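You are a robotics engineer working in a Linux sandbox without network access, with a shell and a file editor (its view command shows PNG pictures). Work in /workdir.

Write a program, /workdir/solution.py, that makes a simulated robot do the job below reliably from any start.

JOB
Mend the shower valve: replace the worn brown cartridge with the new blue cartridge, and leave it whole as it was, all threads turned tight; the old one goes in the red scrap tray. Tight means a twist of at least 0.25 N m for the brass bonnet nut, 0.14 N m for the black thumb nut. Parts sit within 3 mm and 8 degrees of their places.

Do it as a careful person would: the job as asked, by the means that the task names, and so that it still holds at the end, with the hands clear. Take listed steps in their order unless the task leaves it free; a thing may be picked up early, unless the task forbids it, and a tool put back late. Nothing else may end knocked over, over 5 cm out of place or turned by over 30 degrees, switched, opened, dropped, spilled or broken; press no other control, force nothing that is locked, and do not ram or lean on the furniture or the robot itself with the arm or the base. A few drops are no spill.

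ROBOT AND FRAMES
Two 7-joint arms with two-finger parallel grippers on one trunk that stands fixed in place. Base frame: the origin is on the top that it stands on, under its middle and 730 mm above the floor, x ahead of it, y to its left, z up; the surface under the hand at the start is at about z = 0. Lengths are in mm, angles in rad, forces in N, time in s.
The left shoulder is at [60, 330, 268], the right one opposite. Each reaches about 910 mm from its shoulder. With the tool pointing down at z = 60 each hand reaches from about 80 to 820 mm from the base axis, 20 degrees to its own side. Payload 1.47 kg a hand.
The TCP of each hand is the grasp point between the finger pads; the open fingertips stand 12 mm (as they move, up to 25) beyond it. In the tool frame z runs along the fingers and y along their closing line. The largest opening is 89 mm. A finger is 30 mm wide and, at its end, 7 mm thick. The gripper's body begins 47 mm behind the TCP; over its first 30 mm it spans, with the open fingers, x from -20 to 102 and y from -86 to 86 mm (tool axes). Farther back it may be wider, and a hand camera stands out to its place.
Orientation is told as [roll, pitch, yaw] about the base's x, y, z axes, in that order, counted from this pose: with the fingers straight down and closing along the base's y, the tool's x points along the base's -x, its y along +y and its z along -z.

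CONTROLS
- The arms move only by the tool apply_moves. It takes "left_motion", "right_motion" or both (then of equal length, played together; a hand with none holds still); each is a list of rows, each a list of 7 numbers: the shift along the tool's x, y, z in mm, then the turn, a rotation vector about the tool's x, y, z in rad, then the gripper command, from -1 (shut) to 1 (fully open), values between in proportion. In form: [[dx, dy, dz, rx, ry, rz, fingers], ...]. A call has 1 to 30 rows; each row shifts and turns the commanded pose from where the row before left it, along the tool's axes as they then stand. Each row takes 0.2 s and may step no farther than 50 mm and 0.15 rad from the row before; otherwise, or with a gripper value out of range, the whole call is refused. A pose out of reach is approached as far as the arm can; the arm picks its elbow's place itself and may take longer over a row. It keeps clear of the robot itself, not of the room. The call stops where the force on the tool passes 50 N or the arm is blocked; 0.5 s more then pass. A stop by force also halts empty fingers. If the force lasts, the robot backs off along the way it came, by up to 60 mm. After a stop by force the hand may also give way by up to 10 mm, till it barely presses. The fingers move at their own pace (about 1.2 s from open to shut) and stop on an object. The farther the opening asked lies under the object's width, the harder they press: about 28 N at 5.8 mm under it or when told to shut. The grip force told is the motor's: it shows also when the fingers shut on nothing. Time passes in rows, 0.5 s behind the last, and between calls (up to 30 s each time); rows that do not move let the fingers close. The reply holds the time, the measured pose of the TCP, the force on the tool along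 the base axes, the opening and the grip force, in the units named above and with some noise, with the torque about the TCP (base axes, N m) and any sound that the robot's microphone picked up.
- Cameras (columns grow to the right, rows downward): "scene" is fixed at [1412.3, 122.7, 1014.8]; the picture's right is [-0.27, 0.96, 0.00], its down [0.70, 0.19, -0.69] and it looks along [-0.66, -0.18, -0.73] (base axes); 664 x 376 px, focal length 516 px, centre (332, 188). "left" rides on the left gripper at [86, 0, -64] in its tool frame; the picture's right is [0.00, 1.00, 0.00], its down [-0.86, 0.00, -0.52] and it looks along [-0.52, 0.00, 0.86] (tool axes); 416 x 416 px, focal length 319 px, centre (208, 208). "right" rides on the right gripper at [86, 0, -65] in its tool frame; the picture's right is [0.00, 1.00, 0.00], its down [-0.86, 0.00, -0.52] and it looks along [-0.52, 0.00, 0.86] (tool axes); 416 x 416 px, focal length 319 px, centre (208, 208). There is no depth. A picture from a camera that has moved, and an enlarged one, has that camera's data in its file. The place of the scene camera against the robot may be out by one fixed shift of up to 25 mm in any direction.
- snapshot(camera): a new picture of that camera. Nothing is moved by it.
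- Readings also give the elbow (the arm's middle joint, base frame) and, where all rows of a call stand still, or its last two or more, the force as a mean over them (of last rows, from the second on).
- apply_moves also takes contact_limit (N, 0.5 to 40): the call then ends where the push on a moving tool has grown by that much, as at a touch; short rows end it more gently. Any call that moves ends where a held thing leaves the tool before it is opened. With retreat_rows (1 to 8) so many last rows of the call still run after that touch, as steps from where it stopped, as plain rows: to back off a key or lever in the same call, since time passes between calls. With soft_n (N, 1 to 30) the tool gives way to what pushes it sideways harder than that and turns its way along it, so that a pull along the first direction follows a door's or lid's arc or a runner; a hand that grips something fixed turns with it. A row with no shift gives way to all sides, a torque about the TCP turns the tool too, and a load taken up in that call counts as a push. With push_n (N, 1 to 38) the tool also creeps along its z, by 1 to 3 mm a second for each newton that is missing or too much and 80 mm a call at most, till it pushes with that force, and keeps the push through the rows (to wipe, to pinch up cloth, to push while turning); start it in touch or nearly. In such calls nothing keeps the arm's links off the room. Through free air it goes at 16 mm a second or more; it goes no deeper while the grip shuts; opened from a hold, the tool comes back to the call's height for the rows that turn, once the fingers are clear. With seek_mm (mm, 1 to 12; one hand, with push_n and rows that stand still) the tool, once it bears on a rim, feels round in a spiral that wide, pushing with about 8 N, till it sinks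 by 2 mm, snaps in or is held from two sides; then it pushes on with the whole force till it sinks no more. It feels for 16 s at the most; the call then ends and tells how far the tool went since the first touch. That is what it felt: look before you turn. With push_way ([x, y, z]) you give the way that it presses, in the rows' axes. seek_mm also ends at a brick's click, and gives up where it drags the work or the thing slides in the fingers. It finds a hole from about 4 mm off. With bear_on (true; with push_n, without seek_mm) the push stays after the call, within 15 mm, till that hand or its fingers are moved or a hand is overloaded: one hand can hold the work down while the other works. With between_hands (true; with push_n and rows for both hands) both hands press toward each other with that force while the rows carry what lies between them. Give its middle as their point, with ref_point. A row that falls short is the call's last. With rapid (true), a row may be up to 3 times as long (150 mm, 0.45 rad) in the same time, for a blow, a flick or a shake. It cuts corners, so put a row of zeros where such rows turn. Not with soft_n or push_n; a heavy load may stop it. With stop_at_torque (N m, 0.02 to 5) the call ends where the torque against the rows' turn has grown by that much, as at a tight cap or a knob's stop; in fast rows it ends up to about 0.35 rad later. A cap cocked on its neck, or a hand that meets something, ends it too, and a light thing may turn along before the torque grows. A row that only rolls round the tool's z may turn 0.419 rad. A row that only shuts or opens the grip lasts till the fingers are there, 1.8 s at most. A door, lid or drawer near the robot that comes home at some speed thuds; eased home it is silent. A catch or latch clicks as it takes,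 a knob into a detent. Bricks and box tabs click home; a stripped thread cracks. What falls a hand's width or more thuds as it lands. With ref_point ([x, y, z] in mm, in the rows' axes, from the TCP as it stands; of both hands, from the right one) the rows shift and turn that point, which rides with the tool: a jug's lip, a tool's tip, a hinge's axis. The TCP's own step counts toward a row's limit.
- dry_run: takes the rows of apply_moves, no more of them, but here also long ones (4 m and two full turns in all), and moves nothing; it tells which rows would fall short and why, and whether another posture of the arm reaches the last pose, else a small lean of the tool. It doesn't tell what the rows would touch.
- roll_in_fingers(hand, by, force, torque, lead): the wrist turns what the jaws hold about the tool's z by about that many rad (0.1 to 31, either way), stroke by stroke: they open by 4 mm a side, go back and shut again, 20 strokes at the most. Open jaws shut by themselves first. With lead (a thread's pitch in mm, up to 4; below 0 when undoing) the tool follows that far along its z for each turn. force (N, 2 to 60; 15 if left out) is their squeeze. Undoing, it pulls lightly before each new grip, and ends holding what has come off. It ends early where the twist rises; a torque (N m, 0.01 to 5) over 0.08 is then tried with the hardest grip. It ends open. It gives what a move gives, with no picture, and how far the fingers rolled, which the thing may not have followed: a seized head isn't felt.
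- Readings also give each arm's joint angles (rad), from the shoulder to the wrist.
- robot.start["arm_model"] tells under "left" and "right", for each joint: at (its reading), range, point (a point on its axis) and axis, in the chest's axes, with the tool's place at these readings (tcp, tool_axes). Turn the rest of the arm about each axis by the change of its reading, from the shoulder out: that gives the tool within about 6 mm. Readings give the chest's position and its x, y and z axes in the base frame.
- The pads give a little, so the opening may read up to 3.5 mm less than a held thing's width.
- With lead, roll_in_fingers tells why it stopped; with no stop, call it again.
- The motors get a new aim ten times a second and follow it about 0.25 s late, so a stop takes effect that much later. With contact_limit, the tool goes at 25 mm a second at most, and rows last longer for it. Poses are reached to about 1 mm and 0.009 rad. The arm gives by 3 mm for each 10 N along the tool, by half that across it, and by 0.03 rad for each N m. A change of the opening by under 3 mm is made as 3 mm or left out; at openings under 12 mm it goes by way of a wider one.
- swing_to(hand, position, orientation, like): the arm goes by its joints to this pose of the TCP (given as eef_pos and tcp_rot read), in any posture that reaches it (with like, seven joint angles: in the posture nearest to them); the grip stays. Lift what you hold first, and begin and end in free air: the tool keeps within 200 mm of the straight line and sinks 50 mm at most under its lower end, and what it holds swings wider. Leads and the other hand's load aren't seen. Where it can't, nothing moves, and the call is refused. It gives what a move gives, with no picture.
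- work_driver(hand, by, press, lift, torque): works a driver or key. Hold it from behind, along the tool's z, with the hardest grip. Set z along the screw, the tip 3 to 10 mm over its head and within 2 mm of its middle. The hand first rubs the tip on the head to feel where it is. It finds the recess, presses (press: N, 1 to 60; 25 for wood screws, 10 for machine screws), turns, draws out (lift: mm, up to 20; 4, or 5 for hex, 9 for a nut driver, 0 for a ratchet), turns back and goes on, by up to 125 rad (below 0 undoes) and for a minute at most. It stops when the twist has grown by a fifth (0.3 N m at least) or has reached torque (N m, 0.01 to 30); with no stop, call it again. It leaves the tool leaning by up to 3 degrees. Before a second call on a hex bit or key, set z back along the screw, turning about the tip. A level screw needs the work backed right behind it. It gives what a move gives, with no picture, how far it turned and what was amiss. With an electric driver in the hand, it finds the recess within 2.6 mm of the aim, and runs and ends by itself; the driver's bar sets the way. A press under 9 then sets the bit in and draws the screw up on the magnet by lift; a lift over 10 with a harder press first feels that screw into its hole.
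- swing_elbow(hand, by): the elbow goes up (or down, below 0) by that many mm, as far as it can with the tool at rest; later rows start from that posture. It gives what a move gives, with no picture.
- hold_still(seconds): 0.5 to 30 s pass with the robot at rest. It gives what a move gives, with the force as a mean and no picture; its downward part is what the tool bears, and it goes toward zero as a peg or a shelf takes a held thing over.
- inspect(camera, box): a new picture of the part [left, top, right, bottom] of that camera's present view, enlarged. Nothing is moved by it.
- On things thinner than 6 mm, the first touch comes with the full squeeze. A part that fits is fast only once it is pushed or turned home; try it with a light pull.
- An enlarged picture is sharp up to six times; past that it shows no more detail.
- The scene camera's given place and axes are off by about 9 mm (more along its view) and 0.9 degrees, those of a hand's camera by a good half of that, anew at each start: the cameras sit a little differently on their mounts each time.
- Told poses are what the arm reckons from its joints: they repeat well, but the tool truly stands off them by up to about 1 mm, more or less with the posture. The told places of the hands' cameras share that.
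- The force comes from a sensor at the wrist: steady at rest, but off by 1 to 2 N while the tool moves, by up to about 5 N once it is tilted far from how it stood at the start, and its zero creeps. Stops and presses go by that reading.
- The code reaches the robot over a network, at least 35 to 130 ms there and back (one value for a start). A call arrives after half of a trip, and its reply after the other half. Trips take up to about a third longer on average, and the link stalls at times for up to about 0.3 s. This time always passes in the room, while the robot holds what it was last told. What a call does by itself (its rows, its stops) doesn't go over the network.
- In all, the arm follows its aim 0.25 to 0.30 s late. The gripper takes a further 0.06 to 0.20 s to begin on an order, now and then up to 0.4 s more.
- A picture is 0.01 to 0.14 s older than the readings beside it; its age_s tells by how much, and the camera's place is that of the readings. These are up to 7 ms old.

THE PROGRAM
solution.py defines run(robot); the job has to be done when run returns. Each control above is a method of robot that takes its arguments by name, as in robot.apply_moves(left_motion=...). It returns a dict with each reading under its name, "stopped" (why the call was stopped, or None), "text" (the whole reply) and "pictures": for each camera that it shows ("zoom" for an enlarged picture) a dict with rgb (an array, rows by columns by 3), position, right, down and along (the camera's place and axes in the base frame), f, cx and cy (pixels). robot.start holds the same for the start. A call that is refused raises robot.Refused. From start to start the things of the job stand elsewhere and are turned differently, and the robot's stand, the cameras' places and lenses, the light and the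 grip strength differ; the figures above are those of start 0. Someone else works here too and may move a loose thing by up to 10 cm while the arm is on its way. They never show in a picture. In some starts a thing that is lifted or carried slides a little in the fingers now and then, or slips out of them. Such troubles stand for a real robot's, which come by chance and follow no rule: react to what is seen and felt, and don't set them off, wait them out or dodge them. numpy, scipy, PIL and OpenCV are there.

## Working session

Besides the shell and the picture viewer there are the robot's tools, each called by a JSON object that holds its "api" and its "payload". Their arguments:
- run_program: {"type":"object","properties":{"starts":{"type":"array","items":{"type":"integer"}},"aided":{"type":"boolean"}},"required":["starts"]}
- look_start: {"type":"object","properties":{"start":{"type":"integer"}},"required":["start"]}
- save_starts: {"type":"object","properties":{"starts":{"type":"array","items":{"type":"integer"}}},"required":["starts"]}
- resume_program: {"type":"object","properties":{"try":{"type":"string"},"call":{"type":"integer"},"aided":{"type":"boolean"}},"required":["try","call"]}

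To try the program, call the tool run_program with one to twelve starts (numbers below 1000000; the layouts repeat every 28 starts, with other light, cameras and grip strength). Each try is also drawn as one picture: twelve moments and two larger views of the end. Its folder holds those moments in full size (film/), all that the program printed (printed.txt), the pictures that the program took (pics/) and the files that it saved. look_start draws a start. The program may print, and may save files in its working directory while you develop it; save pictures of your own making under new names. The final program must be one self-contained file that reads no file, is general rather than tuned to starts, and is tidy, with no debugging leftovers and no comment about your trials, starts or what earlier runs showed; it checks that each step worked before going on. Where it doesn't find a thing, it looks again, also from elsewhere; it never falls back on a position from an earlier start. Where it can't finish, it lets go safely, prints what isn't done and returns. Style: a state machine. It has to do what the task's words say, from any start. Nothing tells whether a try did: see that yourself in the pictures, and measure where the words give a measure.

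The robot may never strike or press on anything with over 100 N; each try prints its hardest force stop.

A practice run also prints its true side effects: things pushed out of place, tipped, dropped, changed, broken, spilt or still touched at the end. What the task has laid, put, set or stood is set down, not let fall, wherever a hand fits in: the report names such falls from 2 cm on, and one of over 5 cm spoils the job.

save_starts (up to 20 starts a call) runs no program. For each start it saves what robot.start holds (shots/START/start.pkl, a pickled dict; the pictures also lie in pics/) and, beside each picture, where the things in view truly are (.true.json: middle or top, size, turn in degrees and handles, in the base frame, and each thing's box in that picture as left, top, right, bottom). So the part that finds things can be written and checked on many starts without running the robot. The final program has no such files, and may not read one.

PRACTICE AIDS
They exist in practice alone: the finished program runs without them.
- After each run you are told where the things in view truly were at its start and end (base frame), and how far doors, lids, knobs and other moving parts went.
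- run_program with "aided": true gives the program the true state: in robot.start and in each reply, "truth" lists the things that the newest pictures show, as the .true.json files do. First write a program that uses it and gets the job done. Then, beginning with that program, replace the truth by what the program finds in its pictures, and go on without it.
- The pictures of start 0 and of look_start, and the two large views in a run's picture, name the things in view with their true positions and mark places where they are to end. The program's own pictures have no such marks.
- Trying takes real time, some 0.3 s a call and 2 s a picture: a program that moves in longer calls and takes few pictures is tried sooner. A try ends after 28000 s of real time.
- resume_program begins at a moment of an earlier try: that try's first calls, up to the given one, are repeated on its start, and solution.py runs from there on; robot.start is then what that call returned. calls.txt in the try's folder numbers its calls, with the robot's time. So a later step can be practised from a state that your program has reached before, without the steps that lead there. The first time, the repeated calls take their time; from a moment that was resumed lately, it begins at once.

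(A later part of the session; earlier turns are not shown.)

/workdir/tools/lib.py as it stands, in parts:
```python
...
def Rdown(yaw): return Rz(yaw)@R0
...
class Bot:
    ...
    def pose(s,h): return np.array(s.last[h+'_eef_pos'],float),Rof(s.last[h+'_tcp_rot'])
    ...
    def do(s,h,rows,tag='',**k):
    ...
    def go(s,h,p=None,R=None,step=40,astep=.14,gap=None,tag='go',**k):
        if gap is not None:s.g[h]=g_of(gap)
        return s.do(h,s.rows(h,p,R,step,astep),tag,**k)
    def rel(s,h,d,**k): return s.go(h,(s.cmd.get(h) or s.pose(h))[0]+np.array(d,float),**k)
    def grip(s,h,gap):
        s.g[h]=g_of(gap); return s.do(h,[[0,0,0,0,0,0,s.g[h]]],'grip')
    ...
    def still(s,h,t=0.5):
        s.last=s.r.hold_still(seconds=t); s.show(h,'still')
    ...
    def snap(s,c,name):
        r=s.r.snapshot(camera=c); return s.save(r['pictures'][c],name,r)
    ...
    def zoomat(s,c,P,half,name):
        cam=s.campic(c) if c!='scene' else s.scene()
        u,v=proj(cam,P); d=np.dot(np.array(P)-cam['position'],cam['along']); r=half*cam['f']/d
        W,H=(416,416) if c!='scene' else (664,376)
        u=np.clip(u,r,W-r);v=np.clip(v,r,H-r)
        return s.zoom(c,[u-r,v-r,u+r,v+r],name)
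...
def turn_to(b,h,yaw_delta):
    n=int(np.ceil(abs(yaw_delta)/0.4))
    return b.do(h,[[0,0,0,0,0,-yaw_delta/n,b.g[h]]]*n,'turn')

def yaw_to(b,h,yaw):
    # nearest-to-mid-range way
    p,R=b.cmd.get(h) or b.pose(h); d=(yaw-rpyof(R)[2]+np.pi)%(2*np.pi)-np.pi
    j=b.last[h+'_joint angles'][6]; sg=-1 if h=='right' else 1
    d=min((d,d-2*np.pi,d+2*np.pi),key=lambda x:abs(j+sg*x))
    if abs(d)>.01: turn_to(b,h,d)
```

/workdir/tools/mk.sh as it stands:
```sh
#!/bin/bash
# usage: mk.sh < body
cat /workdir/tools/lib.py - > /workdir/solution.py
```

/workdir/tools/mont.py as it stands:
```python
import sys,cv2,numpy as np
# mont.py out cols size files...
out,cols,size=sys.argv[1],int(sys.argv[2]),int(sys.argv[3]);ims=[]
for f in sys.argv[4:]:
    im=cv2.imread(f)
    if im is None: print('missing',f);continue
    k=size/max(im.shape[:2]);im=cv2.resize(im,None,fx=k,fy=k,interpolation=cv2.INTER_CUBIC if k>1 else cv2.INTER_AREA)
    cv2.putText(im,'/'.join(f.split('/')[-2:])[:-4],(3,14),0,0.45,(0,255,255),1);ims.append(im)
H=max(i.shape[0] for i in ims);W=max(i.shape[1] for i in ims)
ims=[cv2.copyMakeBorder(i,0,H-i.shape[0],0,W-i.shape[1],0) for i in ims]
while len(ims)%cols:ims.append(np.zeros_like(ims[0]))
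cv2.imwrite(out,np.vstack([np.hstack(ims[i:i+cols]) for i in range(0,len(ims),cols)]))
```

{"api": "resume_program", "payload": {"try": "009_start5", "call": 222, "aided": true}}

```text
start 5: the program ran to its end; ended at 523 s after 48 calls; force stops 0; side effects: none; picture: runs/010_start5/film.png
truly, at the start (base frame, mm): new blue cartridge middle [592.0, 84.0, 60.0], turned -175.0 degrees; white shower knob middle [523.0, -106.0, 155.0], turned 45.0 degrees; nickel cover plate middle [523.0, -106.0, 127.0], turned 45.0 degrees; black thumb nut middle [481.0, -148.0, 128.0], turned 45.0 degrees; black thumb nut middle [566.0, -64.0, 128.0], turned 45.0 degrees; red scrap tray top [709.0, 27.0, 16.0], turned -21.0 degrees; leaflet middle [337.0, 84.0, 133.0], turned 46.0 degrees; shower valve middle [523.0, -106.0, 74.0], turned 45.0 degrees; shower valve board middle [559.0, -141.0, 12.0], turned 45.0 degrees
truly, at the end (base frame, mm): new blue cartridge middle [514.0, -107.0, 145.0], turned 177.0 degrees; white shower knob middle [396.0, -233.0, 29.0], turned 45.0 degrees; brass bonnet nut middle [574.0, -270.0, 25.0], turned -61.0 degrees; nickel cover plate middle [339.0, -346.0, 21.0], turned 45.0 degrees; worn brown cartridge middle [701.0, 24.0, 64.0], turned 44.0 degrees; red scrap tray top [709.0, 27.0, 16.0], turned -21.0 degrees; shower valve middle [519.0, -107.0, 74.0], turned 45.0 degrees; shower valve board middle [559.0, -141.0, 12.0], turned 45.0 degrees; leaflet middle [337.0, 84.0, 133.0], turned 46.0 degrees; red scrap tray middle [709.0, 27.0, 27.0], turned -21.0 degrees
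.002, 2.356] F [-0.7, 0.2, 0.8] M [-0.05, -0.12, -0.01] gap 39.4 0.0 j7 1.459 []
go t 505.2 [591.1, 84.7, 88.9] [0.0, 0.0, 2.356] F [-0.1, 0.1, 0.5] M [-0.04, -0.02, 0.0] gap 39.4 0.0 j7 1.459 []
grip t 506.8 [591.1, 84.7, 88.7] [-0.002, 0.0, 2.356] F [-0.4, -0.2, 0.7] M [0.02, -0.09, 0.0] gap 9.9 27.7 j7 1.459 []
go t 509.1 [590.8, 84.6, 199.3] [0.0, 0.0, 2.356] F [-0.6, 0.0, -0.1] M [-0.02, -0.1, 0.0] gap 9.9 28.1 j7 1.456 []
    new blue cartridge [592.0, 84.0, 170.0] -175.0 0 [123.0, 218.0]
go t 511.1 [521.5, -107.0, 200.5] [-0.002, 0.0, 2.356] F [-0.4, 0.2, -0.4] M [-0.05, -0.06, -0.01] gap 9.9 27.5 j7 1.232 []
go t 512.1 [521.9, -106.8, 182.6] [0.0, 0.0, 2.356] F [-0.4, 0.1, -0.3] M [-0.04, -0.07, 0.0] gap 9.9 28.0 j7 1.23 []
down t 514.0 [522.3, -106.5, 176.6] [-0.002, 0.0, 2.356] F [-0.3, 0.3, 0.8] M [-0.08, -0.06, 0.0] gap 9.9 28.5 j7 1.232 ['stopped in row 6 (right hand): the force on the tool changed by as much as was asked; the commanded pose now l']
    new blue cartridge [523.0, -107.0, 148.0] -175.0 0 [100.0, 195.0]
push t 514.8 [522.4, -106.4, 176.6] [0.0, 0.002, 2.356] F [-1.3, -0.3, 4.0] M [-0.11, 0.05, -0.01] gap 9.9 28.1 j7 1.232 []
push t 515.6 [522.6, -106.3, 176.6] [-0.004, 0.004, 2.356] F [-1.3, 0.3, 6.6] M [-0.09, -0.07, -0.01] gap 9.9 27.7 j7 1.232 []
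push t 516.4 [522.6, -106.3, 176.6] [-0.005, 0.004, 2.356] F [-2.1, -0.2, 9.7] M [-0.11, 0.02, -0.01] gap 9.9 27.3 j7 1.232 []
push t 517.1 [522.7, -106.2, 176.6] [-0.005, 0.004, 2.356] F [-3.8, -1.0, 12.8] M [-0.13, 0.05, -0.01] gap 9.9 27.7 j7 1.232 []
push t 517.9 [523.1, -106.2, 176.5] [-0.004, 0.002, 2.356] F [-5.2, -1.7, 16.4] M [-0.16, 0.16, -0.01] gap 9.9 27.4 j7 1.23 []
push t 518.7 [523.5, -106.1, 176.5] [-0.004, 0.002, 2.356] F [-6.7, -2.5, 19.4] M [-0.15, 0.2, 0.0] gap 9.9 28.3 j7 1.23 []
push t 519.4 [524.5, -105.6, 176.6] [-0.007, 0.001, 2.356] F [-6.4, -2.7, 22.0] M [-0.14, 0.26, 0.01] gap 9.9 27.9 j7 1.229 []
push t 520.2 [524.5, -105.6, 176.6] [-0.009, 0.003, 2.356] F [-6.1, -3.6, 24.9] M [-0.17, 0.27, 0.02] gap 9.9 27.9 j7 1.23 []
    new blue cartridge [525.0, -106.0, 147.0] -175.0 0 [100.0, 195.0]
    shower valve [519.0, -108.0, 74.0] 45.0 0 [12.0, 136.0]
    shower valve board [559.0, -141.0, 12.0] 45.0 0 [0.0, 24.0]
grip t 522.1 [524.1, -105.7, 176.5] [-0.007, 0.003, 2.356] F [-0.4, -0.4, -0.1] M [0.04, -0.06, 0.0] gap 29.6 0.0 j7 1.232 []
go t 522.9 [519.1, -107.6, 184.3] [0.005, 0.002, 2.356] F [-0.2, -0.2, 0.1] M [-0.01, -0.03, 0.0] gap 29.6 0.3 j7 1.236 []
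```

```bash
cd /workdir; R=$(ls -d runs/*|tail -1); grep -vE "^(back|turn)" $R/printed.txt | cut -c1-170 | head -22;  tail -1 $R/calls.txt; python3 tools/mont.py out/b.png 3 420 $R/{oldheld,empty,newheld,sempty,sin0,sin1}.png
```

```text
go t 471.3 [521.2, -105.9, 136.6] [-0.002, -0.002, 2.36] F [-0.8, -0.5, 0.4] M [0.06, -0.14, 0.0] gap 30.3 0.1 j7 1.311 []
grip t 472.8 [521.3, -107.3, 137.0] [-0.003, 0.0, 2.36] F [0.2, 0.3, 0.7] M [0.01, -0.12, 0.01] gap 9.9 28.4 j7 1.307 []
still t 473.9 [521.2, -107.3, 137.0] [-0.003, 0.0, 2.36] F [0.1, 0.4, 0.6] M [0.0, -0.15, 0.0] gap 9.9 28.3 j7 1.307 []
pull t 474.7 [521.2, -107.3, 137.0] [-0.003, 0.0, 2.36] F [3.1, 1.8, -5.2] M [0.0, -0.17, 0.0] gap 9.9 27.7 j7 1.307 []
pull t 475.4 [521.1, -107.4, 137.0] [-0.005, 0.0, 2.36] F [3.7, 2.2, -8.6] M [0.06, -0.34, 0.01] gap 9.9 27.6 j7 1.307 []
pull t 476.2 [520.8, -107.5, 137.2] [-0.005, 0.0, 2.36] F [5.0, 1.5, -11.6] M [0.05, -0.36, -0.02] gap 9.9 27.6 j7 1.309 []
pull t 477.0 [519.2, -107.6, 137.7] [0.003, -0.004, 2.359] F [2.4, 1.2, -13.9] M [0.01, -0.22, 0.0] gap 9.9 27.5 j7 1.307 []
pull t 477.8 [518.5, -108.1, 139.7] [0.003, -0.005, 2.359] F [2.1, 1.4, -15.0] M [0.04, -0.23, 0.0] gap 9.9 27.7 j7 1.304 []
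pull t 478.5 [518.9, -107.7, 144.8] [0.007, -0.005, 2.36] F [-2.5, -1.2, -13.6] M [-0.07, 0.05, 0.0] gap 9.9 28.1 j7 1.304 []
pull t 479.3 [519.5, -107.4, 148.2] [0.005, -0.004, 2.362] F [-2.8, -1.2, -14.6] M [-0.06, 0.01, -0.01] gap 9.9 28.1 j7 1.302 []
pull t 480.1 [519.1, -107.3, 150.9] [0.006, -0.003, 2.359] F [-3.2, -1.4, -14.8] M [-0.06, 0.02, -0.01] gap 9.9 28.2 j7 1.3 []
pull t 480.9 [519.5, -107.5, 153.1] [0.006, -0.003, 2.359] F [-2.8, -1.2, -14.7] M [-0.09, 0.09, -0.01] gap 9.9 28.6 j7 1.3 []
pull t 481.6 [519.7, -107.1, 156.0] [0.006, -0.003, 2.359] F [-2.8, -1.0, -14.7] M [-0.11, 0.07, 0.0] gap 9.9 28.4 j7 1.299 []
go t 483.6 [521.0, -106.3, 232.3] [-0.004, -0.001, 2.359] F [-0.6, -0.1, -0.4] M [0.0, -0.1, 0.0] gap 9.9 27.8 j7 1.271 []
still t 484.6 [521.0, -106.4, 232.0] [-0.004, 0.0, 2.359] F [-0.7, -0.2, -0.6] M [0.0, -0.11, 0.0] gap 9.9 27.7 j7 1.271 []
    new blue cartridge [592.0, 84.0, 60.0] -175.0 0 [12.0, 107.0]
    worn brown cartridge [521.0, -106.0, 203.0] 45.0 0 [155.0, 250.0]
    shower valve [518.0, -108.0, 74.0] 45.0 0 [12.0, 136.0]
    shower valve board [559.0, -141.0, 12.0] 45.0 0 [0.0, 24.0]
go t 486.0 [465.1, -163.5, 219.9] [-0.005, 0.0, 2.359] F [-0.4, -0.1, 0.3] M [-0.01, -0.07, 0.0] gap 9.9 27.6 j7 1.141 []
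go t 488.2 [675.4, 0.8, 202.3] [0.0, 0.002, 2.353] F [-0.4, -0.1, -0.2] M [-0.01, -0.08, 0.0] gap 9.9 27.7 j7 1.337 ['right hand out of reach, approached as far as the ar
go t 489.8 [680.9, 5.3, 183.0] [-0.009, 0.002, 2.356] F [0.0, 0.1, -0.3] M [-0.04, -0.01, 0.0] gap 9.9 27.8 j7 1.304 ['right hand out of reach, approached as far as the a
270 522.9 s apply_moves
```

View /workdir/out/b.png

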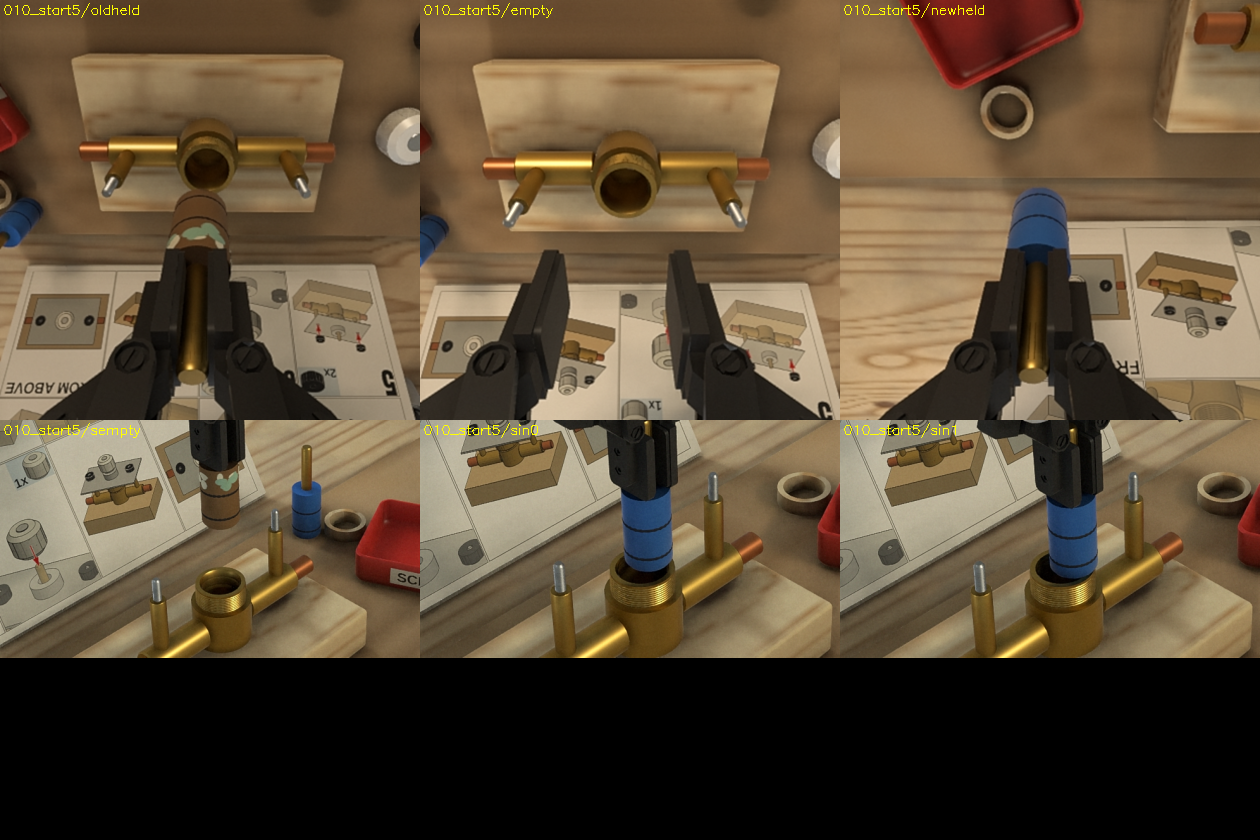

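```bash
cd /workdir; tools/mk.sh <<'E'
def run(robot):
    b=Bot(robot);h='right'
    V=np.array([521.3,-106.8,0])
    P=lambda u,v,z:V+u*U+v*W+z*Z
    R=Rdown(np.radians(135))
    b.go(h,P(0,0,137),R,step=10,gap=30)
    b.grip(h,0)
    for i in range(10):
        b.rel(h,[0,0,6],tag='pull')
        b.zoomat('scene',P(0,0,80),120,f's{i}')
        print([(t['name'][:12],t['centre'],t['tilt']) for t in b.tr if t['name'] in('shower valve','worn brown cartridge')])
E
```

```text
(no output)
```

{"api": "resume_program", "payload": {"try": "009_start5", "call": 222, "aided": true}}

```text
start 5: the program ran to its end; ended at 481 s after 23 calls; force stops 0; side effects: valve worn is still touched; picture: runs/011_start5/film.png
truly, at the start (base frame, mm): new blue cartridge middle [592.0, 84.0, 60.0], turned -175.0 degrees; white shower knob middle [523.0, -106.0, 155.0], turned 45.0 degrees; nickel cover plate middle [523.0, -106.0, 127.0], turned 45.0 degrees; black thumb nut middle [481.0, -148.0, 128.0], turned 45.0 degrees; black thumb nut middle [566.0, -64.0, 128.0], turned 45.0 degrees; red scrap tray top [709.0, 27.0, 16.0], turned -21.0 degrees; leaflet middle [337.0, 84.0, 133.0], turned 46.0 degrees; shower valve middle [523.0, -106.0, 74.0], turned 45.0 degrees; shower valve board middle [559.0, -141.0, 12.0], turned 45.0 degrees
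truly, at the end (base frame, mm): new blue cartridge middle [592.0, 84.0, 60.0], turned -175.0 degrees; white shower knob middle [396.0, -233.0, 29.0], turned 45.0 degrees; brass bonnet nut middle [574.0, -270.0, 25.0], turned -61.0 degrees; worn brown cartridge middle [521.0, -107.0, 168.0], turned 45.0 degrees; red scrap tray top [709.0, 27.0, 16.0], turned -21.0 degrees; shower valve middle [518.0, -108.0, 74.0], turned 45.0 degrees; shower valve board middle [559.0, -141.0, 12.0], turned 45.0 degrees; leaflet middle [337.0, 84.0, 133.0], turned 46.0 degrees; red scrap tray middle [709.0, 27.0, 27.0], turned -21.0 degrees
go t 471.3 [521.2, -105.9, 136.6] [-0.002, -0.002, 2.36] F [-0.8, -0.5, 0.4] M [0.06, -0.14, 0.0] gap 30.3 0.1 j7 1.311 []
grip t 472.8 [521.3, -107.3, 137.0] [-0.003, 0.0, 2.36] F [0.2, 0.3, 0.7] M [0.01, -0.12, 0.01] gap 9.9 28.4 j7 1.307 []
pull t 473.6 [521.0, -107.5, 137.1] [-0.007, 0.0, 2.36] F [4.4, 2.3, -9.8] M [0.07, -0.32, 0.01] gap 9.9 27.9 j7 1.306 []
[('worn brown c', [521.0, -107.0, 108.0], 1), ('shower valve', [521.0, -107.0, 74.0], 0)]
pull t 474.5 [518.9, -107.8, 142.0] [0.007, -0.005, 2.36] F [-2.6, -0.9, -13.1] M [-0.08, 0.0, 0.0] gap 9.9 27.6 j7 1.304 []
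[('worn brown c', [519.0, -108.0, 113.0], 0), ('shower valve', [518.0, -108.0, 74.0], 0)]
pull t 475.4 [519.3, -107.5, 148.7] [0.005, -0.003, 2.36] F [-2.7, -1.2, -14.5] M [-0.05, 0.03, -0.01] gap 9.9 27.6 j7 1.302 []
[('worn brown c', [519.0, -107.0, 119.0], 0), ('shower valve', [518.0, -108.0, 74.0], 0)]
pull t 476.2 [519.6, -107.6, 160.0] [0.005, -0.003, 2.36] F [-2.9, -1.5, -13.8] M [-0.05, 0.06, 0.01] gap 9.9 28.0 j7 1.297 []
[('worn brown c', [519.0, -107.0, 130.0], 1), ('shower valve', [518.0, -108.0, 74.0], 0)]
pull t 477.1 [519.7, -107.5, 165.8] [0.007, -0.005, 2.36] F [-3.3, -1.3, -13.1] M [-0.14, 0.14, -0.01] gap 9.9 27.9 j7 1.293 []
[('worn brown c', [519.0, -107.0, 137.0], 1), ('shower valve', [518.0, -108.0, 74.0], 0)]
pull t 477.9 [523.3, -104.7, 183.0] [-0.014, 0.005, 2.361] F [-0.4, 0.2, 0.9] M [-0.06, -0.09, 0.0] gap 9.9 27.9 j7 1.29 []
[('worn brown c', [522.0, -105.0, 150.0], 0), ('shower valve', [518.0, -108.0, 74.0], 0)]
pull t 478.7 [521.2, -106.5, 184.0] [-0.003, 0.0, 2.36] F [-0.4, -0.1, -0.4] M [-0.01, -0.07, 0.0] gap 9.9 27.6 j7 1.286 []
[('worn brown c', [521.0, -106.0, 154.0], 0), ('shower valve', [518.0, -108.0, 74.0], 0)]
pull t 479.7 [521.5, -106.8, 184.4] [-0.002, -0.002, 2.36] F [-0.6, 0.0, -0.8] M [-0.03, -0.09, 0.0] gap 9.9 27.8 j7 1.286 []
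[('worn brown c', [521.0, -106.0, 155.0], 0), ('shower valve', [518.0, -108.0, 74.0], 0)]
pull t 480.5 [521.2, -106.7, 190.9] [-0.003, 0.0, 2.36] F [-0.5, 0.3, -0.5] M [-0.06, -0.09, 0.0] gap 9.9 27.7 j7 1.283 []
[('worn brown c', [521.0, -106.0, 161.0], 0), ('shower valve', [518.0, -108.0, 74.0], 0)]
pull t 481.4 [521.4, -106.8, 197.2] [-0.003, 0.0, 2.36] F [-0.6, 0.2, -0.4] M [-0.05, -0.1, 0.0] gap 9.9 28.1 j7 1.281 []
[('worn brown c', [521.0, -107.0, 168.0], 0), ('shower valve', [518.0, -108.0, 74.0], 0)]
```

```bash
cd /workdir; tools/mk.sh <<'E'
def run(robot):
    b=Bot(robot);h='right'
    V=np.array([518.3,-107.8,0])
    P=lambda u,v,z:V+u*U+v*W+z*Z
    R=Rdown(np.radians(135))
    b.go(h,P(0,0,250),R)
    b.go(h,P(0,-150,250),R); b.go(h,P(20,-190,110),R); b.go(h,P(20,-190,70),R,step=2,contact_limit=4); b.grip(h,70)
    b.go(h,P(20,-190,200),R)
    b.go(h,P(0,0,200),R)
    yaw_to(b,h,np.radians(45)); R=Rdown(np.radians(45))
    b.go(h,P(0,0,95),R,step=20)
    b.grip(h,0)
    for i in range(8):
        b.rel(h,[0,0,4],tag='pull'); b.still(h)
    b.zoomat('scene',P(0,0,80),120,f's')
    print([(t['name'][:12],t['centre'],t['tilt']) for t in b.tr if t['name'] in('shower valve','worn brown cartridge')])
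E
```

```text
(no output)
```

{"api": "resume_program", "payload": {"try": "011_start5", "call": 244, "aided": true}}

```text
start 5: the program ran to its end; ended at 514 s after 28 calls; force stops 0; side effects: valve body is still touched; picture: runs/012_start5/film.png
truly, at the start (base frame, mm): new blue cartridge middle [592.0, 84.0, 60.0], turned -175.0 degrees; white shower knob middle [523.0, -106.0, 155.0], turned 45.0 degrees; nickel cover plate middle [523.0, -106.0, 127.0], turned 45.0 degrees; black thumb nut middle [481.0, -148.0, 128.0], turned 45.0 degrees; black thumb nut middle [566.0, -64.0, 128.0], turned 45.0 degrees; red scrap tray top [709.0, 27.0, 16.0], turned -21.0 degrees; leaflet middle [337.0, 84.0, 133.0], turned 46.0 degrees; shower valve middle [523.0, -106.0, 74.0], turned 45.0 degrees; shower valve board middle [559.0, -141.0, 12.0], turned 45.0 degrees
truly, at the end (base frame, mm): new blue cartridge middle [592.0, 84.0, 60.0], turned -175.0 degrees; white shower knob middle [396.0, -233.0, 29.0], turned 45.0 degrees; brass bonnet nut middle [574.0, -270.0, 25.0], turned -61.0 degrees; worn brown cartridge middle [667.0, -227.0, 60.0], turned 45.0 degrees; red scrap tray top [709.0, 27.0, 16.0], turned -21.0 degrees; shower valve middle [517.0, -108.0, 104.0], turned 45.0 degrees; shower valve board middle [559.0, -141.0, 12.0], turned 45.0 degrees; red scrap tray middle [709.0, 27.0, 27.0], turned -21.0 degrees; leaflet middle [337.0, 84.0, 133.0], turned 46.0 degrees
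0.0 j7 1.283 []
turn t 494.3 [518.3, -107.7, 199.3] [-0.004, 0.004, 0.777] F [-0.4, -0.1, 0.4] M [-0.01, -0.07, 0.0] gap 70.0 0.1 j7 2.848 []
go t 496.1 [517.9, -107.9, 95.0] [0.003, 0.0, 0.789] F [-0.5, -0.2, 0.7] M [0.02, -0.09, 0.0] gap 70.0 0.0 j7 2.857 []
grip t 498.2 [518.2, -108.3, 95.0] [0.003, 0.0, 0.787] F [-0.4, -0.5, 0.8] M [0.31, 0.21, 0.11] gap 43.5 27.8 j7 2.861 []
pull t 499.0 [518.2, -108.4, 95.1] [0.003, 0.0, 0.787] F [4.2, 1.7, -6.7] M [0.05, -0.1, -0.12] gap 43.5 28.0 j7 2.859 []
still t 500.0 [518.2, -108.4, 95.2] [0.003, 0.0, 0.787] F [3.8, 1.6, -6.5] M [0.04, -0.12, -0.12] gap 43.5 28.2 j7 2.859 []
pull t 500.8 [516.5, -109.2, 95.2] [0.005, 0.005, 0.787] F [3.4, 1.6, -11.9] M [0.02, -0.01, 0.02] gap 43.5 28.3 j7 2.857 []
still t 501.8 [516.2, -109.3, 95.3] [0.007, 0.005, 0.789] F [2.5, 1.7, -11.8] M [0.0, -0.16, 0.02] gap 43.5 28.2 j7 2.855 []
pull t 502.6 [514.8, -109.7, 95.9] [0.007, 0.01, 0.789] F [-0.2, 0.1, -20.3] M [-0.04, -0.05, 0.0] gap 43.5 27.9 j7 2.855 []
still t 503.6 [515.6, -109.1, 97.5] [0.007, 0.007, 0.789] F [-0.3, 0.1, -20.3] M [-0.04, -0.05, 0.0] gap 43.5 27.6 j7 2.855 []
pull t 504.4 [514.7, -110.1, 104.0] [0.008, 0.012, 0.789] F [-3.7, -0.8, -21.5] M [-0.1, -0.01, 0.02] gap 43.5 27.7 j7 2.852 []
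still t 505.5 [515.7, -109.2, 107.7] [0.007, 0.007, 0.789] F [-0.7, -0.5, -20.6] M [0.04, -0.1, 0.0] gap 43.5 28.0 j7 2.852 []
pull t 507.1 [517.5, -108.2, 114.3] [0.007, 0.007, 0.789] F [-0.3, -0.2, -20.3] M [0.0, -0.05, 0.0] gap 43.5 27.8 j7 2.85 []
still t 508.1 [517.5, -108.3, 114.2] [0.007, 0.007, 0.789] F [-0.4, -0.1, -20.3] M [-0.01, -0.06, 0.0] gap 43.5 28.2 j7 2.85 []
pull t 508.9 [517.8, -108.1, 118.3] [0.007, 0.009, 0.789] F [-0.4, -0.2, -20.3] M [0.01, -0.07, -0.01] gap 43.5 27.6 j7 2.85 []
still t 510.0 [517.9, -107.8, 118.3] [0.007, 0.007, 0.789] F [-0.4, -0.3, -20.1] M [0.01, -0.06, -0.01] gap 43.5 27.7 j7 2.85 []
pull t 510.8 [517.8, -108.3, 122.7] [0.007, 0.007, 0.789] F [-0.2, 0.1, -20.4] M [-0.04, -0.03, -0.01] gap 43.5 27.8 j7 2.847 []
still t 511.8 [517.8, -108.3, 122.4] [0.007, 0.007, 0.789] F [-0.2, 0.1, -20.5] M [-0.04, -0.04, -0.01] gap 43.5 27.8 j7 2.847 []
pull t 512.6 [517.5, -108.4, 126.2] [0.007, 0.007, 0.789] F [-0.4, 0.2, -20.7] M [-0.07, -0.06, 0.0] gap 43.5 27.8 j7 2.845 []
still t 513.6 [517.4, -108.5, 126.1] [0.007, 0.007, 0.789] F [-0.4, 0.0, -20.7] M [-0.03, -0.07, 0.0] gap 43.5 28.0 j7 2.845 []
[('worn brown c', [667.0, -227.0, 60.0], 0), ('shower valve', [517.0, -108.0, 104.0], 0)]
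```

```bash
cd /workdir; tools/mk.sh <<'E'
def run(robot):
    b=Bot(robot);h='right'; b.show=lambda *a:None
    T={t['name']:t for t in robot.start['truth']}
    V=np.array(T['shower valve']['centre'])*[1,1,0]
    P=lambda u,v,z:V+u*U+v*W+z*Z
    p=b.pose(h)[0]
    b.go(h,P(-60,-130,300),Rdown(0))
    turn_to(b,h,-np.radians(225))
    R=Rdown(np.radians(135))
    b.go(h,P(0,0,230),R,gap=70)
    b.go(h,P(0,0,165),R,step=10)
    b.grip(h,0)
    out=[]
    for i in range(14):
        b.rel(h,[0,0,2.5],tag='pull')
        out.append((b.last['right_eef_pos'][2],b.last['right_wrist_force'][2]))
        if i>2 and out[-1][1]>-2:break
    print('grip',b.last['right_finger_force'],out)
E
```

```text
(no output)
```

{"api": "run_program", "payload": {"starts": [0,3,6,13], "aided": true}}

```text
start 0: the program ran to its end; ended at 18 s after 14 calls; force stops 0; side effects: valve knob is still touched; picture: runs/013_start0/film.png
truly, at the start (base frame, mm): new blue cartridge middle [602.0, 57.0, 60.0], turned 79.0 degrees; white shower knob middle [523.0, -106.0, 155.0], turned 45.0 degrees; nickel cover plate middle [523.0, -106.0, 127.0], turned 45.0 degrees; black thumb nut middle [481.0, -148.0, 128.0], turned 45.0 degrees; black thumb nut middle [566.0, -64.0, 128.0], turned 45.0 degrees; red scrap tray top [813.0, 28.0, 16.0], turned 45.0 degrees; leaflet middle [350.0, 67.0, 133.0], turned 46.0 degrees; shower valve middle [523.0, -106.0, 74.0], turned 45.0 degrees; shower valve board middle [559.0, -141.0, 12.0], turned 45.0 degrees
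truly, at the end (base frame, mm): new blue cartridge middle [602.0, 57.0, 60.0], turned 79.0 degrees; white shower knob middle [522.0, -106.0, 177.0], turned 45.0 degrees; nickel cover plate middle [520.0, -107.0, 127.0], turned 45.0 degrees; black thumb nut middle [478.0, -150.0, 128.0], turned 45.0 degrees; black thumb nut middle [562.0, -65.0, 128.0], turned 45.0 degrees; worn brown cartridge middle [520.0, -107.0, 108.0], turned 45.0 degrees; red scrap tray top [813.0, 28.0, 16.0], turned 45.0 degrees; shower valve middle [520.0, -107.0, 74.0], turned 45.0 degrees; shower valve board middle [559.0, -141.0, 12.0], turned 45.0 degrees; leaflet middle [350.0, 67.0, 133.0], turned 46.0 degrees; red scrap tray middle [813.0, 28.0, 27.0], turned 45.0 degrees
grip 27.1 [(165.0, -3.6), (165.0, -10.1), (165.3, -13.7), (165.5, -15.5), (168.6, -17.5), (176.2, -8.9), (176.3, -15.4), (177.2, -18.4), (186.5, -1.2)]

start 3: the program ran to its end; ended at 18 s after 14 calls; force stops 0; side effects: valve knob is still touched; picture: runs/013_start3/film.png
truly, at the start (base frame, mm): new blue cartridge middle [519.0, 232.0, 60.0], turned 153.0 degrees; white shower knob middle [453.0, 35.0, 155.0], turned 45.0 degrees; nickel cover plate middle [453.0, 35.0, 127.0], turned 45.0 degrees; black thumb nut middle [410.0, -7.0, 128.0], turned 45.0 degrees; black thumb nut middle [495.0, 78.0, 128.0], turned 45.0 degrees; red scrap tray top [623.0, 272.0, 16.0], turned -58.0 degrees; leaflet middle [227.0, 259.0, 133.0], turned 50.0 degrees; shower valve middle [453.0, 35.0, 74.0], turned 45.0 degrees; red scrap tray middle [623.0, 272.0, 27.0], turned -58.0 degrees; shower valve board middle [488.0, 0.0, 12.0], turned 45.0 degrees
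truly, at the end (base frame, mm): new blue cartridge middle [519.0, 232.0, 60.0], turned 153.0 degrees; white shower knob middle [452.0, 34.0, 176.0], turned 45.0 degrees; nickel cover plate middle [451.0, 33.0, 127.0], turned 45.0 degrees; black thumb nut middle [409.0, -10.0, 128.0], turned 45.0 degrees; black thumb nut middle [493.0, 75.0, 128.0], turned 45.0 degrees; worn brown cartridge middle [451.0, 33.0, 108.0], turned 45.0 degrees; red scrap tray top [623.0, 272.0, 16.0], turned -58.0 degrees; shower valve middle [451.0, 33.0, 74.0], turned 45.0 degrees; shower valve board middle [488.0, 0.0, 12.0], turned 45.0 degrees; leaflet middle [227.0, 259.0, 133.0], turned 50.0 degrees; red scrap tray middle [623.0, 272.0, 27.0], turned -58.0 degrees
grip 27.6 [(165.3, -4.9), (165.3, -11.6), (165.3, -15.4), (165.4, -18.8), (166.0, -20.9), (171.9, -15.8), (177.1, -13.7), (177.2, -19.9), (186.0, -1.1)]

start 6: the program ran to its end; ended at 21 s after 13 calls; force stops 0; side effects: valve knob is still touched; picture: runs/013_start6/film.png
truly, at the start (base frame, mm): new blue cartridge middle [650.0, 97.0, 60.0], turned 46.0 degrees; white shower knob middle [594.0, -106.0, 155.0], turned 45.0 degrees; nickel cover plate middle [594.0, -106.0, 127.0], turned 45.0 degrees; black thumb nut middle [552.0, -148.0, 128.0], turned 45.0 degrees; black thumb nut middle [636.0, -64.0, 128.0], turned 45.0 degrees; red scrap tray top [884.0, 28.0, 16.0], turned 45.0 degrees; leaflet middle [400.0, 93.0, 133.0], turned 47.0 degrees; shower valve middle [594.0, -106.0, 74.0], turned 45.0 degrees
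truly, at the end (base frame, mm): new blue cartridge middle [650.0, 97.0, 60.0], turned 46.0 degrees; white shower knob middle [594.0, -106.0, 175.0], turned 45.0 degrees; nickel cover plate middle [594.0, -106.0, 127.0], turned 45.0 degrees; black thumb nut middle [552.0, -148.0, 128.0], turned 45.0 degrees; black thumb nut middle [636.0, -64.0, 128.0], turned 45.0 degrees; worn brown cartridge middle [594.0, -106.0, 107.0], turned 45.0 degrees; red scrap tray top [884.0, 28.0, 16.0], turned 45.0 degrees; shower valve middle [594.0, -106.0, 74.0], turned 45.0 degrees; shower valve board middle [629.0, -141.0, 12.0], turned 45.0 degrees; leaflet middle [398.0, 107.0, 133.0], turned 44.0 degrees; red scrap tray middle [884.0, 28.0, 27.0], turned 45.0 degrees
grip 27.3 [(165.3, -4.1), (165.4, -11.6), (166.2, -15.3), (168.6, -15.3), (178.1, -4.9), (178.1, -6.0), (178.1, -10.4), (185.5, -1.6)]

start 13: the program ran to its end; ended at 18 s after 13 calls; force stops 0; side effects: valve knob is still touched; picture: runs/013_start13/film.png
truly, at the start (base frame, mm): new blue cartridge middle [561.0, 228.0, 41.0], turned -30.0 degrees; white shower knob middle [523.0, -35.0, 155.0], turned 45.0 degrees; nickel cover plate middle [523.0, -35.0, 127.0], turned 45.0 degrees; black thumb nut middle [481.0, -78.0, 128.0], turned 45.0 degrees; black thumb nut middle [566.0, 7.0, 128.0], turned 45.0 degrees; red scrap tray top [813.0, 99.0, 16.0], turned 45.0 degrees; leaflet middle [345.0, 149.0, 133.0], turned 45.0 degrees; shower valve middle [523.0, -35.0, 74.0], turned 45.0 degrees
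truly, at the end (base frame, mm): new blue cartridge middle [561.0, 228.0, 41.0], turned -30.0 degrees; white shower knob middle [523.0, -36.0, 174.0], turned 45.0 degrees; brass bonnet nut middle [523.0, -35.0, 101.0], turned 45.0 degrees; nickel cover plate middle [523.0, -35.0, 127.0], turned 45.0 degrees; black thumb nut middle [481.0, -78.0, 128.0], turned 45.0 degrees; black thumb nut middle [566.0, 7.0, 128.0], turned 45.0 degrees; worn brown cartridge middle [523.0, -35.0, 107.0], turned 45.0 degrees; red scrap tray top [813.0, 99.0, 16.0], turned 45.0 degrees; shower valve middle [523.0, -35.0, 74.0], turned 45.0 degrees; shower valve board middle [559.0, -71.0, 12.0], turned 45.0 degrees; leaflet middle [345.0, 149.0, 133.0], turned 45.0 degrees; red scrap tray middle [813.0, 99.0, 27.0], turned 45.0 degrees
grip 27.3 [(165.2, -4.4), (165.2, -10.4), (165.3, -13.5), (165.6, -16.1), (168.6, -16.0), (177.8, -6.8), (177.8, -13.1), (184.0, -0.6)]
```

```bash
cd /workdir; cat >> tools/lib.py <<'E'
def tp(b,name,cam='right',i=0):
    b.tr=b.r.snapshot(camera=cam)['truth']
    L=[t for t in b.tr if t['name']==name or (name in t['name'] and name!='shower valve')]
    print('  T',[(t['name'][:14],t['centre'],t['yaw'],t['tilt']) for t in L])
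    return np.array(L[i]['centre'])*[1,1,0] if L else None
E
tools/mk.sh <<'E'
def run(robot):
    b=Bot(robot);h='right'
    V=np.array([518.3,-107.7,0])
    P=lambda u,v,z:V+u*U+v*W+z*Z
    R=Rdown(np.radians(135))
    b.go(h,P(0,0,250),R)
    b.go(h,P(0,-150,250),R); b.go(h,P(20,-190,110),R); b.go(h,P(20,-190,70),R,step=2,contact_limit=4); b.grip(h,40)
    b.go(h,P(20,-190,200),R)
    b.go(h,[592,84,200],R)
    b.go(h,[592,84,89],R,step=15)
    b.grip(h,0)
    b.go(h,[592,84,200],R,step=15)
    b.go(h,P(0,0,200),R)
    b.go(h,P(0,0,182),R,step=10)
    b.go(h,P(0,0,130),R,step=2,contact_limit=5,tag='down')
    tp(b,'blue')
    b.do(h,[[0,0,0,0,0,0,-1]]*10,'seek',push_n=30,seek_mm=4)
    tp(b,'blue'); tp(b,'shower valve')
    b.do(h,[[0,0,0,0,0,0,-1]]*10,'push',push_n=35)
    tp(b,'blue')
    b.grip(h,30)
    b.go(h,P(0,0,200),R,gap=70)
    b.snap(h,'bluein')
    b.go(h,[574,-270,200],R)
    b.go(h,[574,-270,42],R,step=15)
    b.grip(h,0)
    b.go(h,[574,-270,200],R)
    b.go(h,P(0,0,200),R)
    j=b.last[h+'_joint angles'][6]
    turn_to(b,h,-(-2.4-j))
    R2=b.cmd[h][1]
    b.go(h,P(0,0,190),R2,step=10)
    b.go(h,P(0,0,110),R2,step=2.5,contact_limit=4,tag='down')
    tp(b,'bonnet')
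    b.still(h)
E
```

```text
(no output)
```

{"api": "resume_program", "payload": {"try": "011_start5", "call": 244, "aided": true}}

```text
start 5: the program ran to its end; ended at 553 s after 32 calls; force stops 0; side effects: valve bonnet is still touched; picture: runs/014_start5/film.png
truly, at the start (base frame, mm): new blue cartridge middle [592.0, 84.0, 60.0], turned -175.0 degrees; white shower knob middle [523.0, -106.0, 155.0], turned 45.0 degrees; nickel cover plate middle [523.0, -106.0, 127.0], turned 45.0 degrees; black thumb nut middle [481.0, -148.0, 128.0], turned 45.0 degrees; black thumb nut middle [566.0, -64.0, 128.0], turned 45.0 degrees; red scrap tray top [709.0, 27.0, 16.0], turned -21.0 degrees; leaflet middle [337.0, 84.0, 133.0], turned 46.0 degrees; shower valve middle [523.0, -106.0, 74.0], turned 45.0 degrees; shower valve board middle [559.0, -141.0, 12.0], turned 45.0 degrees
truly, at the end (base frame, mm): new blue cartridge middle [523.0, 85.0, 14.0], turned -46.0 degrees; white shower knob middle [396.0, -233.0, 29.0], turned 45.0 degrees; brass bonnet nut middle [519.0, -107.0, 105.0], turned 154.0 degrees; worn brown cartridge middle [667.0, -228.0, 60.0], turned 45.0 degrees; red scrap tray top [709.0, 27.0, 16.0], turned -21.0 degrees; shower valve middle [519.0, -107.0, 74.0], turned 45.0 degrees; shower valve board middle [559.0, -141.0, 12.0], turned 45.0 degrees; red scrap tray middle [709.0, 27.0, 27.0], turned -21.0 degrees; leaflet middle [337.0, 84.0, 133.0], turned 46.0 degrees
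pose is now the measured one']
go t 502.5 [517.1, -108.0, 199.5] [-0.002, -0.003, 2.353] F [-0.3, 0.0, -0.1] M [-0.04, -0.05, 0.01] gap 0.0 22.7 j7 1.272 []
go t 503.4 [519.3, -107.6, 181.9] [0.007, 0.004, 2.363] F [-0.3, 0.3, 0.2] M [-0.07, -0.04, 0.0] gap 0.0 22.0 j7 1.278 []
down t 509.2 [519.5, -107.6, 129.5] [0.005, 0.004, 2.361] F [-0.4, 0.3, 0.3] M [-0.07, -0.08, 0.0] gap 0.0 23.1 j7 1.299 []
  T [('new blue cartr', [523.0, 85.0, 14.0], -46.0, 90)]
seek t 526.7 [518.9, -107.7, 123.4] [-0.007, 0.005, 2.353] F [-4.3, -2.1, 17.2] M [-0.07, 0.09, 0.03] gap 0.0 22.8 j7 1.306 ['the right tool went since the first touch: [-1.0, -0.2, -1.2]']
  T [('new blue cartr', [523.0, 85.0, 14.0], -46.0, 90)]
  T [('shower valve', [519.0, -108.0, 74.0], 45.0, 0)]
push t 529.4 [519.0, -107.7, 123.4] [-0.007, 0.005, 2.353] F [-14.2, -7.3, 35.1] M [0.08, 0.5, 0.11] gap 0.0 22.0 j7 1.307 []
  T [('new blue cartr', [523.0, 85.0, 14.0], -46.0, 90)]
grip t 531.3 [519.4, -107.2, 125.0] [-0.007, 0.005, 2.353] F [0.5, 0.5, 3.5] M [0.03, -0.03, -0.01] gap 29.9 0.1 j7 1.306 []
go t 532.5 [515.8, -108.5, 180.8] [0.007, -0.002, 2.352] F [-0.1, -0.1, 0.9] M [0.0, -0.01, 0.0] gap 70.0 0.0 j7 1.283 []
go t 534.1 [575.1, -269.5, 199.8] [0.0, 0.004, 2.358] F [-0.7, 0.0, 0.3] M [-0.02, -0.12, -0.01] gap 70.0 0.0 j7 0.922 []
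go t 536.9 [574.8, -269.8, 40.6] [0.002, 0.004, 2.356] F [-0.1, 0.3, 0.1] M [-0.05, -0.03, 0.0] gap 70.0 0.0 j7 0.953 []
grip t 538.8 [574.8, -270.1, 40.9] [0.0, 0.005, 2.356] F [-0.3, 0.3, 0.7] M [-0.05, -0.01, 0.0] gap 50.0 27.3 j7 0.953 []
go t 540.1 [574.1, -270.9, 200.2] [-0.002, -0.007, 2.356] F [-0.6, -0.4, -1.0] M [0.04, -0.09, 0.0] gap 50.0 27.2 j7 0.909 []
go t 541.7 [517.5, -108.1, 201.0] [-0.003, -0.005, 2.356] F [-0.3, 0.1, -0.9] M [-0.03, -0.05, 0.0] gap 50.0 27.0 j7 1.264 []
turn t 544.3 [518.5, -108.7, 201.2] [-0.001, 0.002, -0.256] F [-0.5, 0.3, -1.0] M [-0.07, -0.09, -0.01] gap 49.6 26.2 j7 -2.363 []
go t 545.3 [518.8, -107.8, 189.9] [-0.002, 0.002, -0.262] F [-0.3, -0.1, -0.8] M [-0.01, -0.05, 0.0] gap 49.6 26.2 j7 -2.353 []
down t 551.7 [518.9, -107.5, 121.9] [-0.002, 0.002, -0.262] F [-0.1, 0.1, 0.8] M [-0.05, -0.02, -0.01] gap 49.6 26.4 j7 -2.286 ['stopped in row 29 (right hand): the force on the tool changed by as much as was asked; the commanded pose now ']
  T [('brass bonnet n', [519.0, -107.0, 105.0], 154.0, 0)]
still t 552.8 [518.9, -107.5, 121.9] [-0.002, 0.002, -0.262] F [-0.3, -0.3, 0.5] M [0.01, -0.06, -0.01] gap 49.6 26.4 j7 -2.286 []
```

```bash
cd /workdir; R=$(ls -d runs/*|tail -1); grep -vE "^(back|turn|go)" $R/printed.txt | cut -c1-270 | head -12;  tail -1 $R/calls.txt
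```

```text
grip t 489.8 [666.9, -228.5, 88.9] [0.0, -0.004, 2.351] F [-0.7, 0.0, 0.0] M [-0.02, -0.11, 0.0] gap 39.4 0.1 j7 1.056 []
grip t 498.5 [591.2, 85.3, 88.9] [0.0, 0.0, 2.351] F [-0.4, 0.2, 0.3] M [-0.03, -0.09, 0.0] gap 9.9 28.3 j7 1.573 []
down t 509.2 [519.5, -107.6, 129.5] [0.005, 0.004, 2.361] F [-0.4, 0.3, 0.3] M [-0.07, -0.08, 0.0] gap 0.0 23.1 j7 1.299 []
  T [('new blue cartr', [523.0, 85.0, 14.0], -46.0, 90)]
seek t 526.7 [518.9, -107.7, 123.4] [-0.007, 0.005, 2.353] F [-4.3, -2.1, 17.2] M [-0.07, 0.09, 0.03] gap 0.0 22.8 j7 1.306 ['the right tool went since the first touch: [-1.0, -0.2, -1.2]']
  T [('new blue cartr', [523.0, 85.0, 14.0], -46.0, 90)]
  T [('shower valve', [519.0, -108.0, 74.0], 45.0, 0)]
push t 529.4 [519.0, -107.7, 123.4] [-0.007, 0.005, 2.353] F [-14.2, -7.3, 35.1] M [0.08, 0.5, 0.11] gap 0.0 22.0 j7 1.307 []
  T [('new blue cartr', [523.0, 85.0, 14.0], -46.0, 90)]
grip t 531.3 [519.4, -107.2, 125.0] [-0.007, 0.005, 2.353] F [0.5, 0.5, 3.5] M [0.03, -0.03, -0.01] gap 29.9 0.1 j7 1.306 []
grip t 538.8 [574.8, -270.1, 40.9] [0.0, 0.005, 2.356] F [-0.3, 0.3, 0.7] M [-0.05, -0.01, 0.0] gap 50.0 27.3 j7 0.953 []
down t 551.7 [518.9, -107.5, 121.9] [-0.002, 0.002, -0.262] F [-0.1, 0.1, 0.8] M [-0.05, -0.02, -0.01] gap 49.6 26.4 j7 -2.286 ['stopped in row 29 (right hand): the force on the tool changed by as much as was asked; the commanded pose now ']
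276 552.8 s hold_still
```

```bash
cd /workdir; R=runs/014_start5; sed -n 6,11p $R/printed.txt | cut -c1-330; sed -n '245,258p' $R/calls.txt
```

```text
go t 491.0 [665.7, -226.9, 199.0] [0.009, 0.002, 2.361] F [-0.8, -0.4, 0.0] M [0.04, -0.11, 0.0] gap 39.4 0.0 j7 1.028 []
go t 494.0 [593.0, 82.5, 200.7] [-0.003, 0.004, 2.36] F [-0.6, -0.3, 0.3] M [0.02, -0.1, 0.0] gap 39.4 0.0 j7 1.527 []
go t 496.9 [591.1, 85.2, 88.6] [-0.002, 0.004, 2.351] F [-0.2, -0.3, 0.6] M [0.04, -0.03, 0.0] gap 39.4 0.1 j7 1.574 []
grip t 498.5 [591.2, 85.3, 88.9] [0.0, 0.0, 2.351] F [-0.4, 0.2, 0.3] M [-0.03, -0.09, 0.0] gap 9.9 28.3 j7 1.573 []
go t 500.7 [592.1, 83.8, 200.3] [0.004, -0.006, 2.361] F [-0.2, 0.0, 0.2] M [-0.01, -0.03, 0.0] gap 0.0 22.0 j7 1.529 ['stopped in row 8 (right hand): the held thing left the tool; the commanded pose is now the measured one']
go t 502.5 [517.1, -108.0, 199.5] [-0.002, -0.003, 2.353] F [-0.3, 0.0, -0.1] M [-0.04, -0.05, 0.01] gap 0.0 22.7 j7 1.272 []
245 482.3 s apply_moves
246 483.8 s apply_moves
247 485.2 s apply_moves
248 488.4 s apply_moves
249 489.8 s apply_moves
250 491.0 s apply_moves
251 494.0 s apply_moves
252 496.9 s apply_moves
253 498.5 s apply_moves
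254 500.7 s apply_moves
255 502.5 s apply_moves
256 503.4 s apply_moves
257 509.2 s apply_moves
258 509.3 s snapshot
```

```bash
cd /workdir; tools/mk.sh <<'E'
def run(robot):
    b=Bot(robot);h='right'
    V=np.array([518.3,-107.7,0])
    P=lambda u,v,z:V+u*U+v*W+z*Z
    R=Rdown(np.radians(135))
    b.go(h,[592,84,160],R,step=15)
    b.go(h,P(50,100,200),R)
    b.go(h,P(0,0,200),R)
    b.go(h,P(0,0,182),R,step=10)
    b.go(h,P(0,0,130),R,step=2,contact_limit=5,tag='down')
    tp(b,'blue')
    if b.last['right_finger_gap']<5:return
    b.do(h,[[0,0,0,0,0,0,-1]]*10,'seek',push_n=30,seek_mm=4)
    tp(b,'blue'); tp(b,'shower valve')
    b.do(h,[[0,0,0,0,0,0,-1]]*10,'push',push_n=35)
    tp(b,'blue')
    b.grip(h,30)
    b.go(h,P(0,0,200),R,gap=70)
    b.snap(h,'bluein')
    V=tp(b,'shower valve')
    b.go(h,[574,-270,200],R)
    b.go(h,[574,-270,42],R,step=15)
    b.grip(h,0)
    b.go(h,[574,-270,200],R)
    b.go(h,P(0,0,200),R)
    j=b.last[h+'_joint angles'][6]
    turn_to(b,h,-(-2.4-j))
    R2=b.cmd[h][1]
    b.go(h,P(0,0,190),R2,step=10)
    b.go(h,P(0,0,110),R2,step=2.5,contact_limit=4,tag='down')
    tp(b,'bonnet')
    b.still(h)
E
```

```text
(no output)
```

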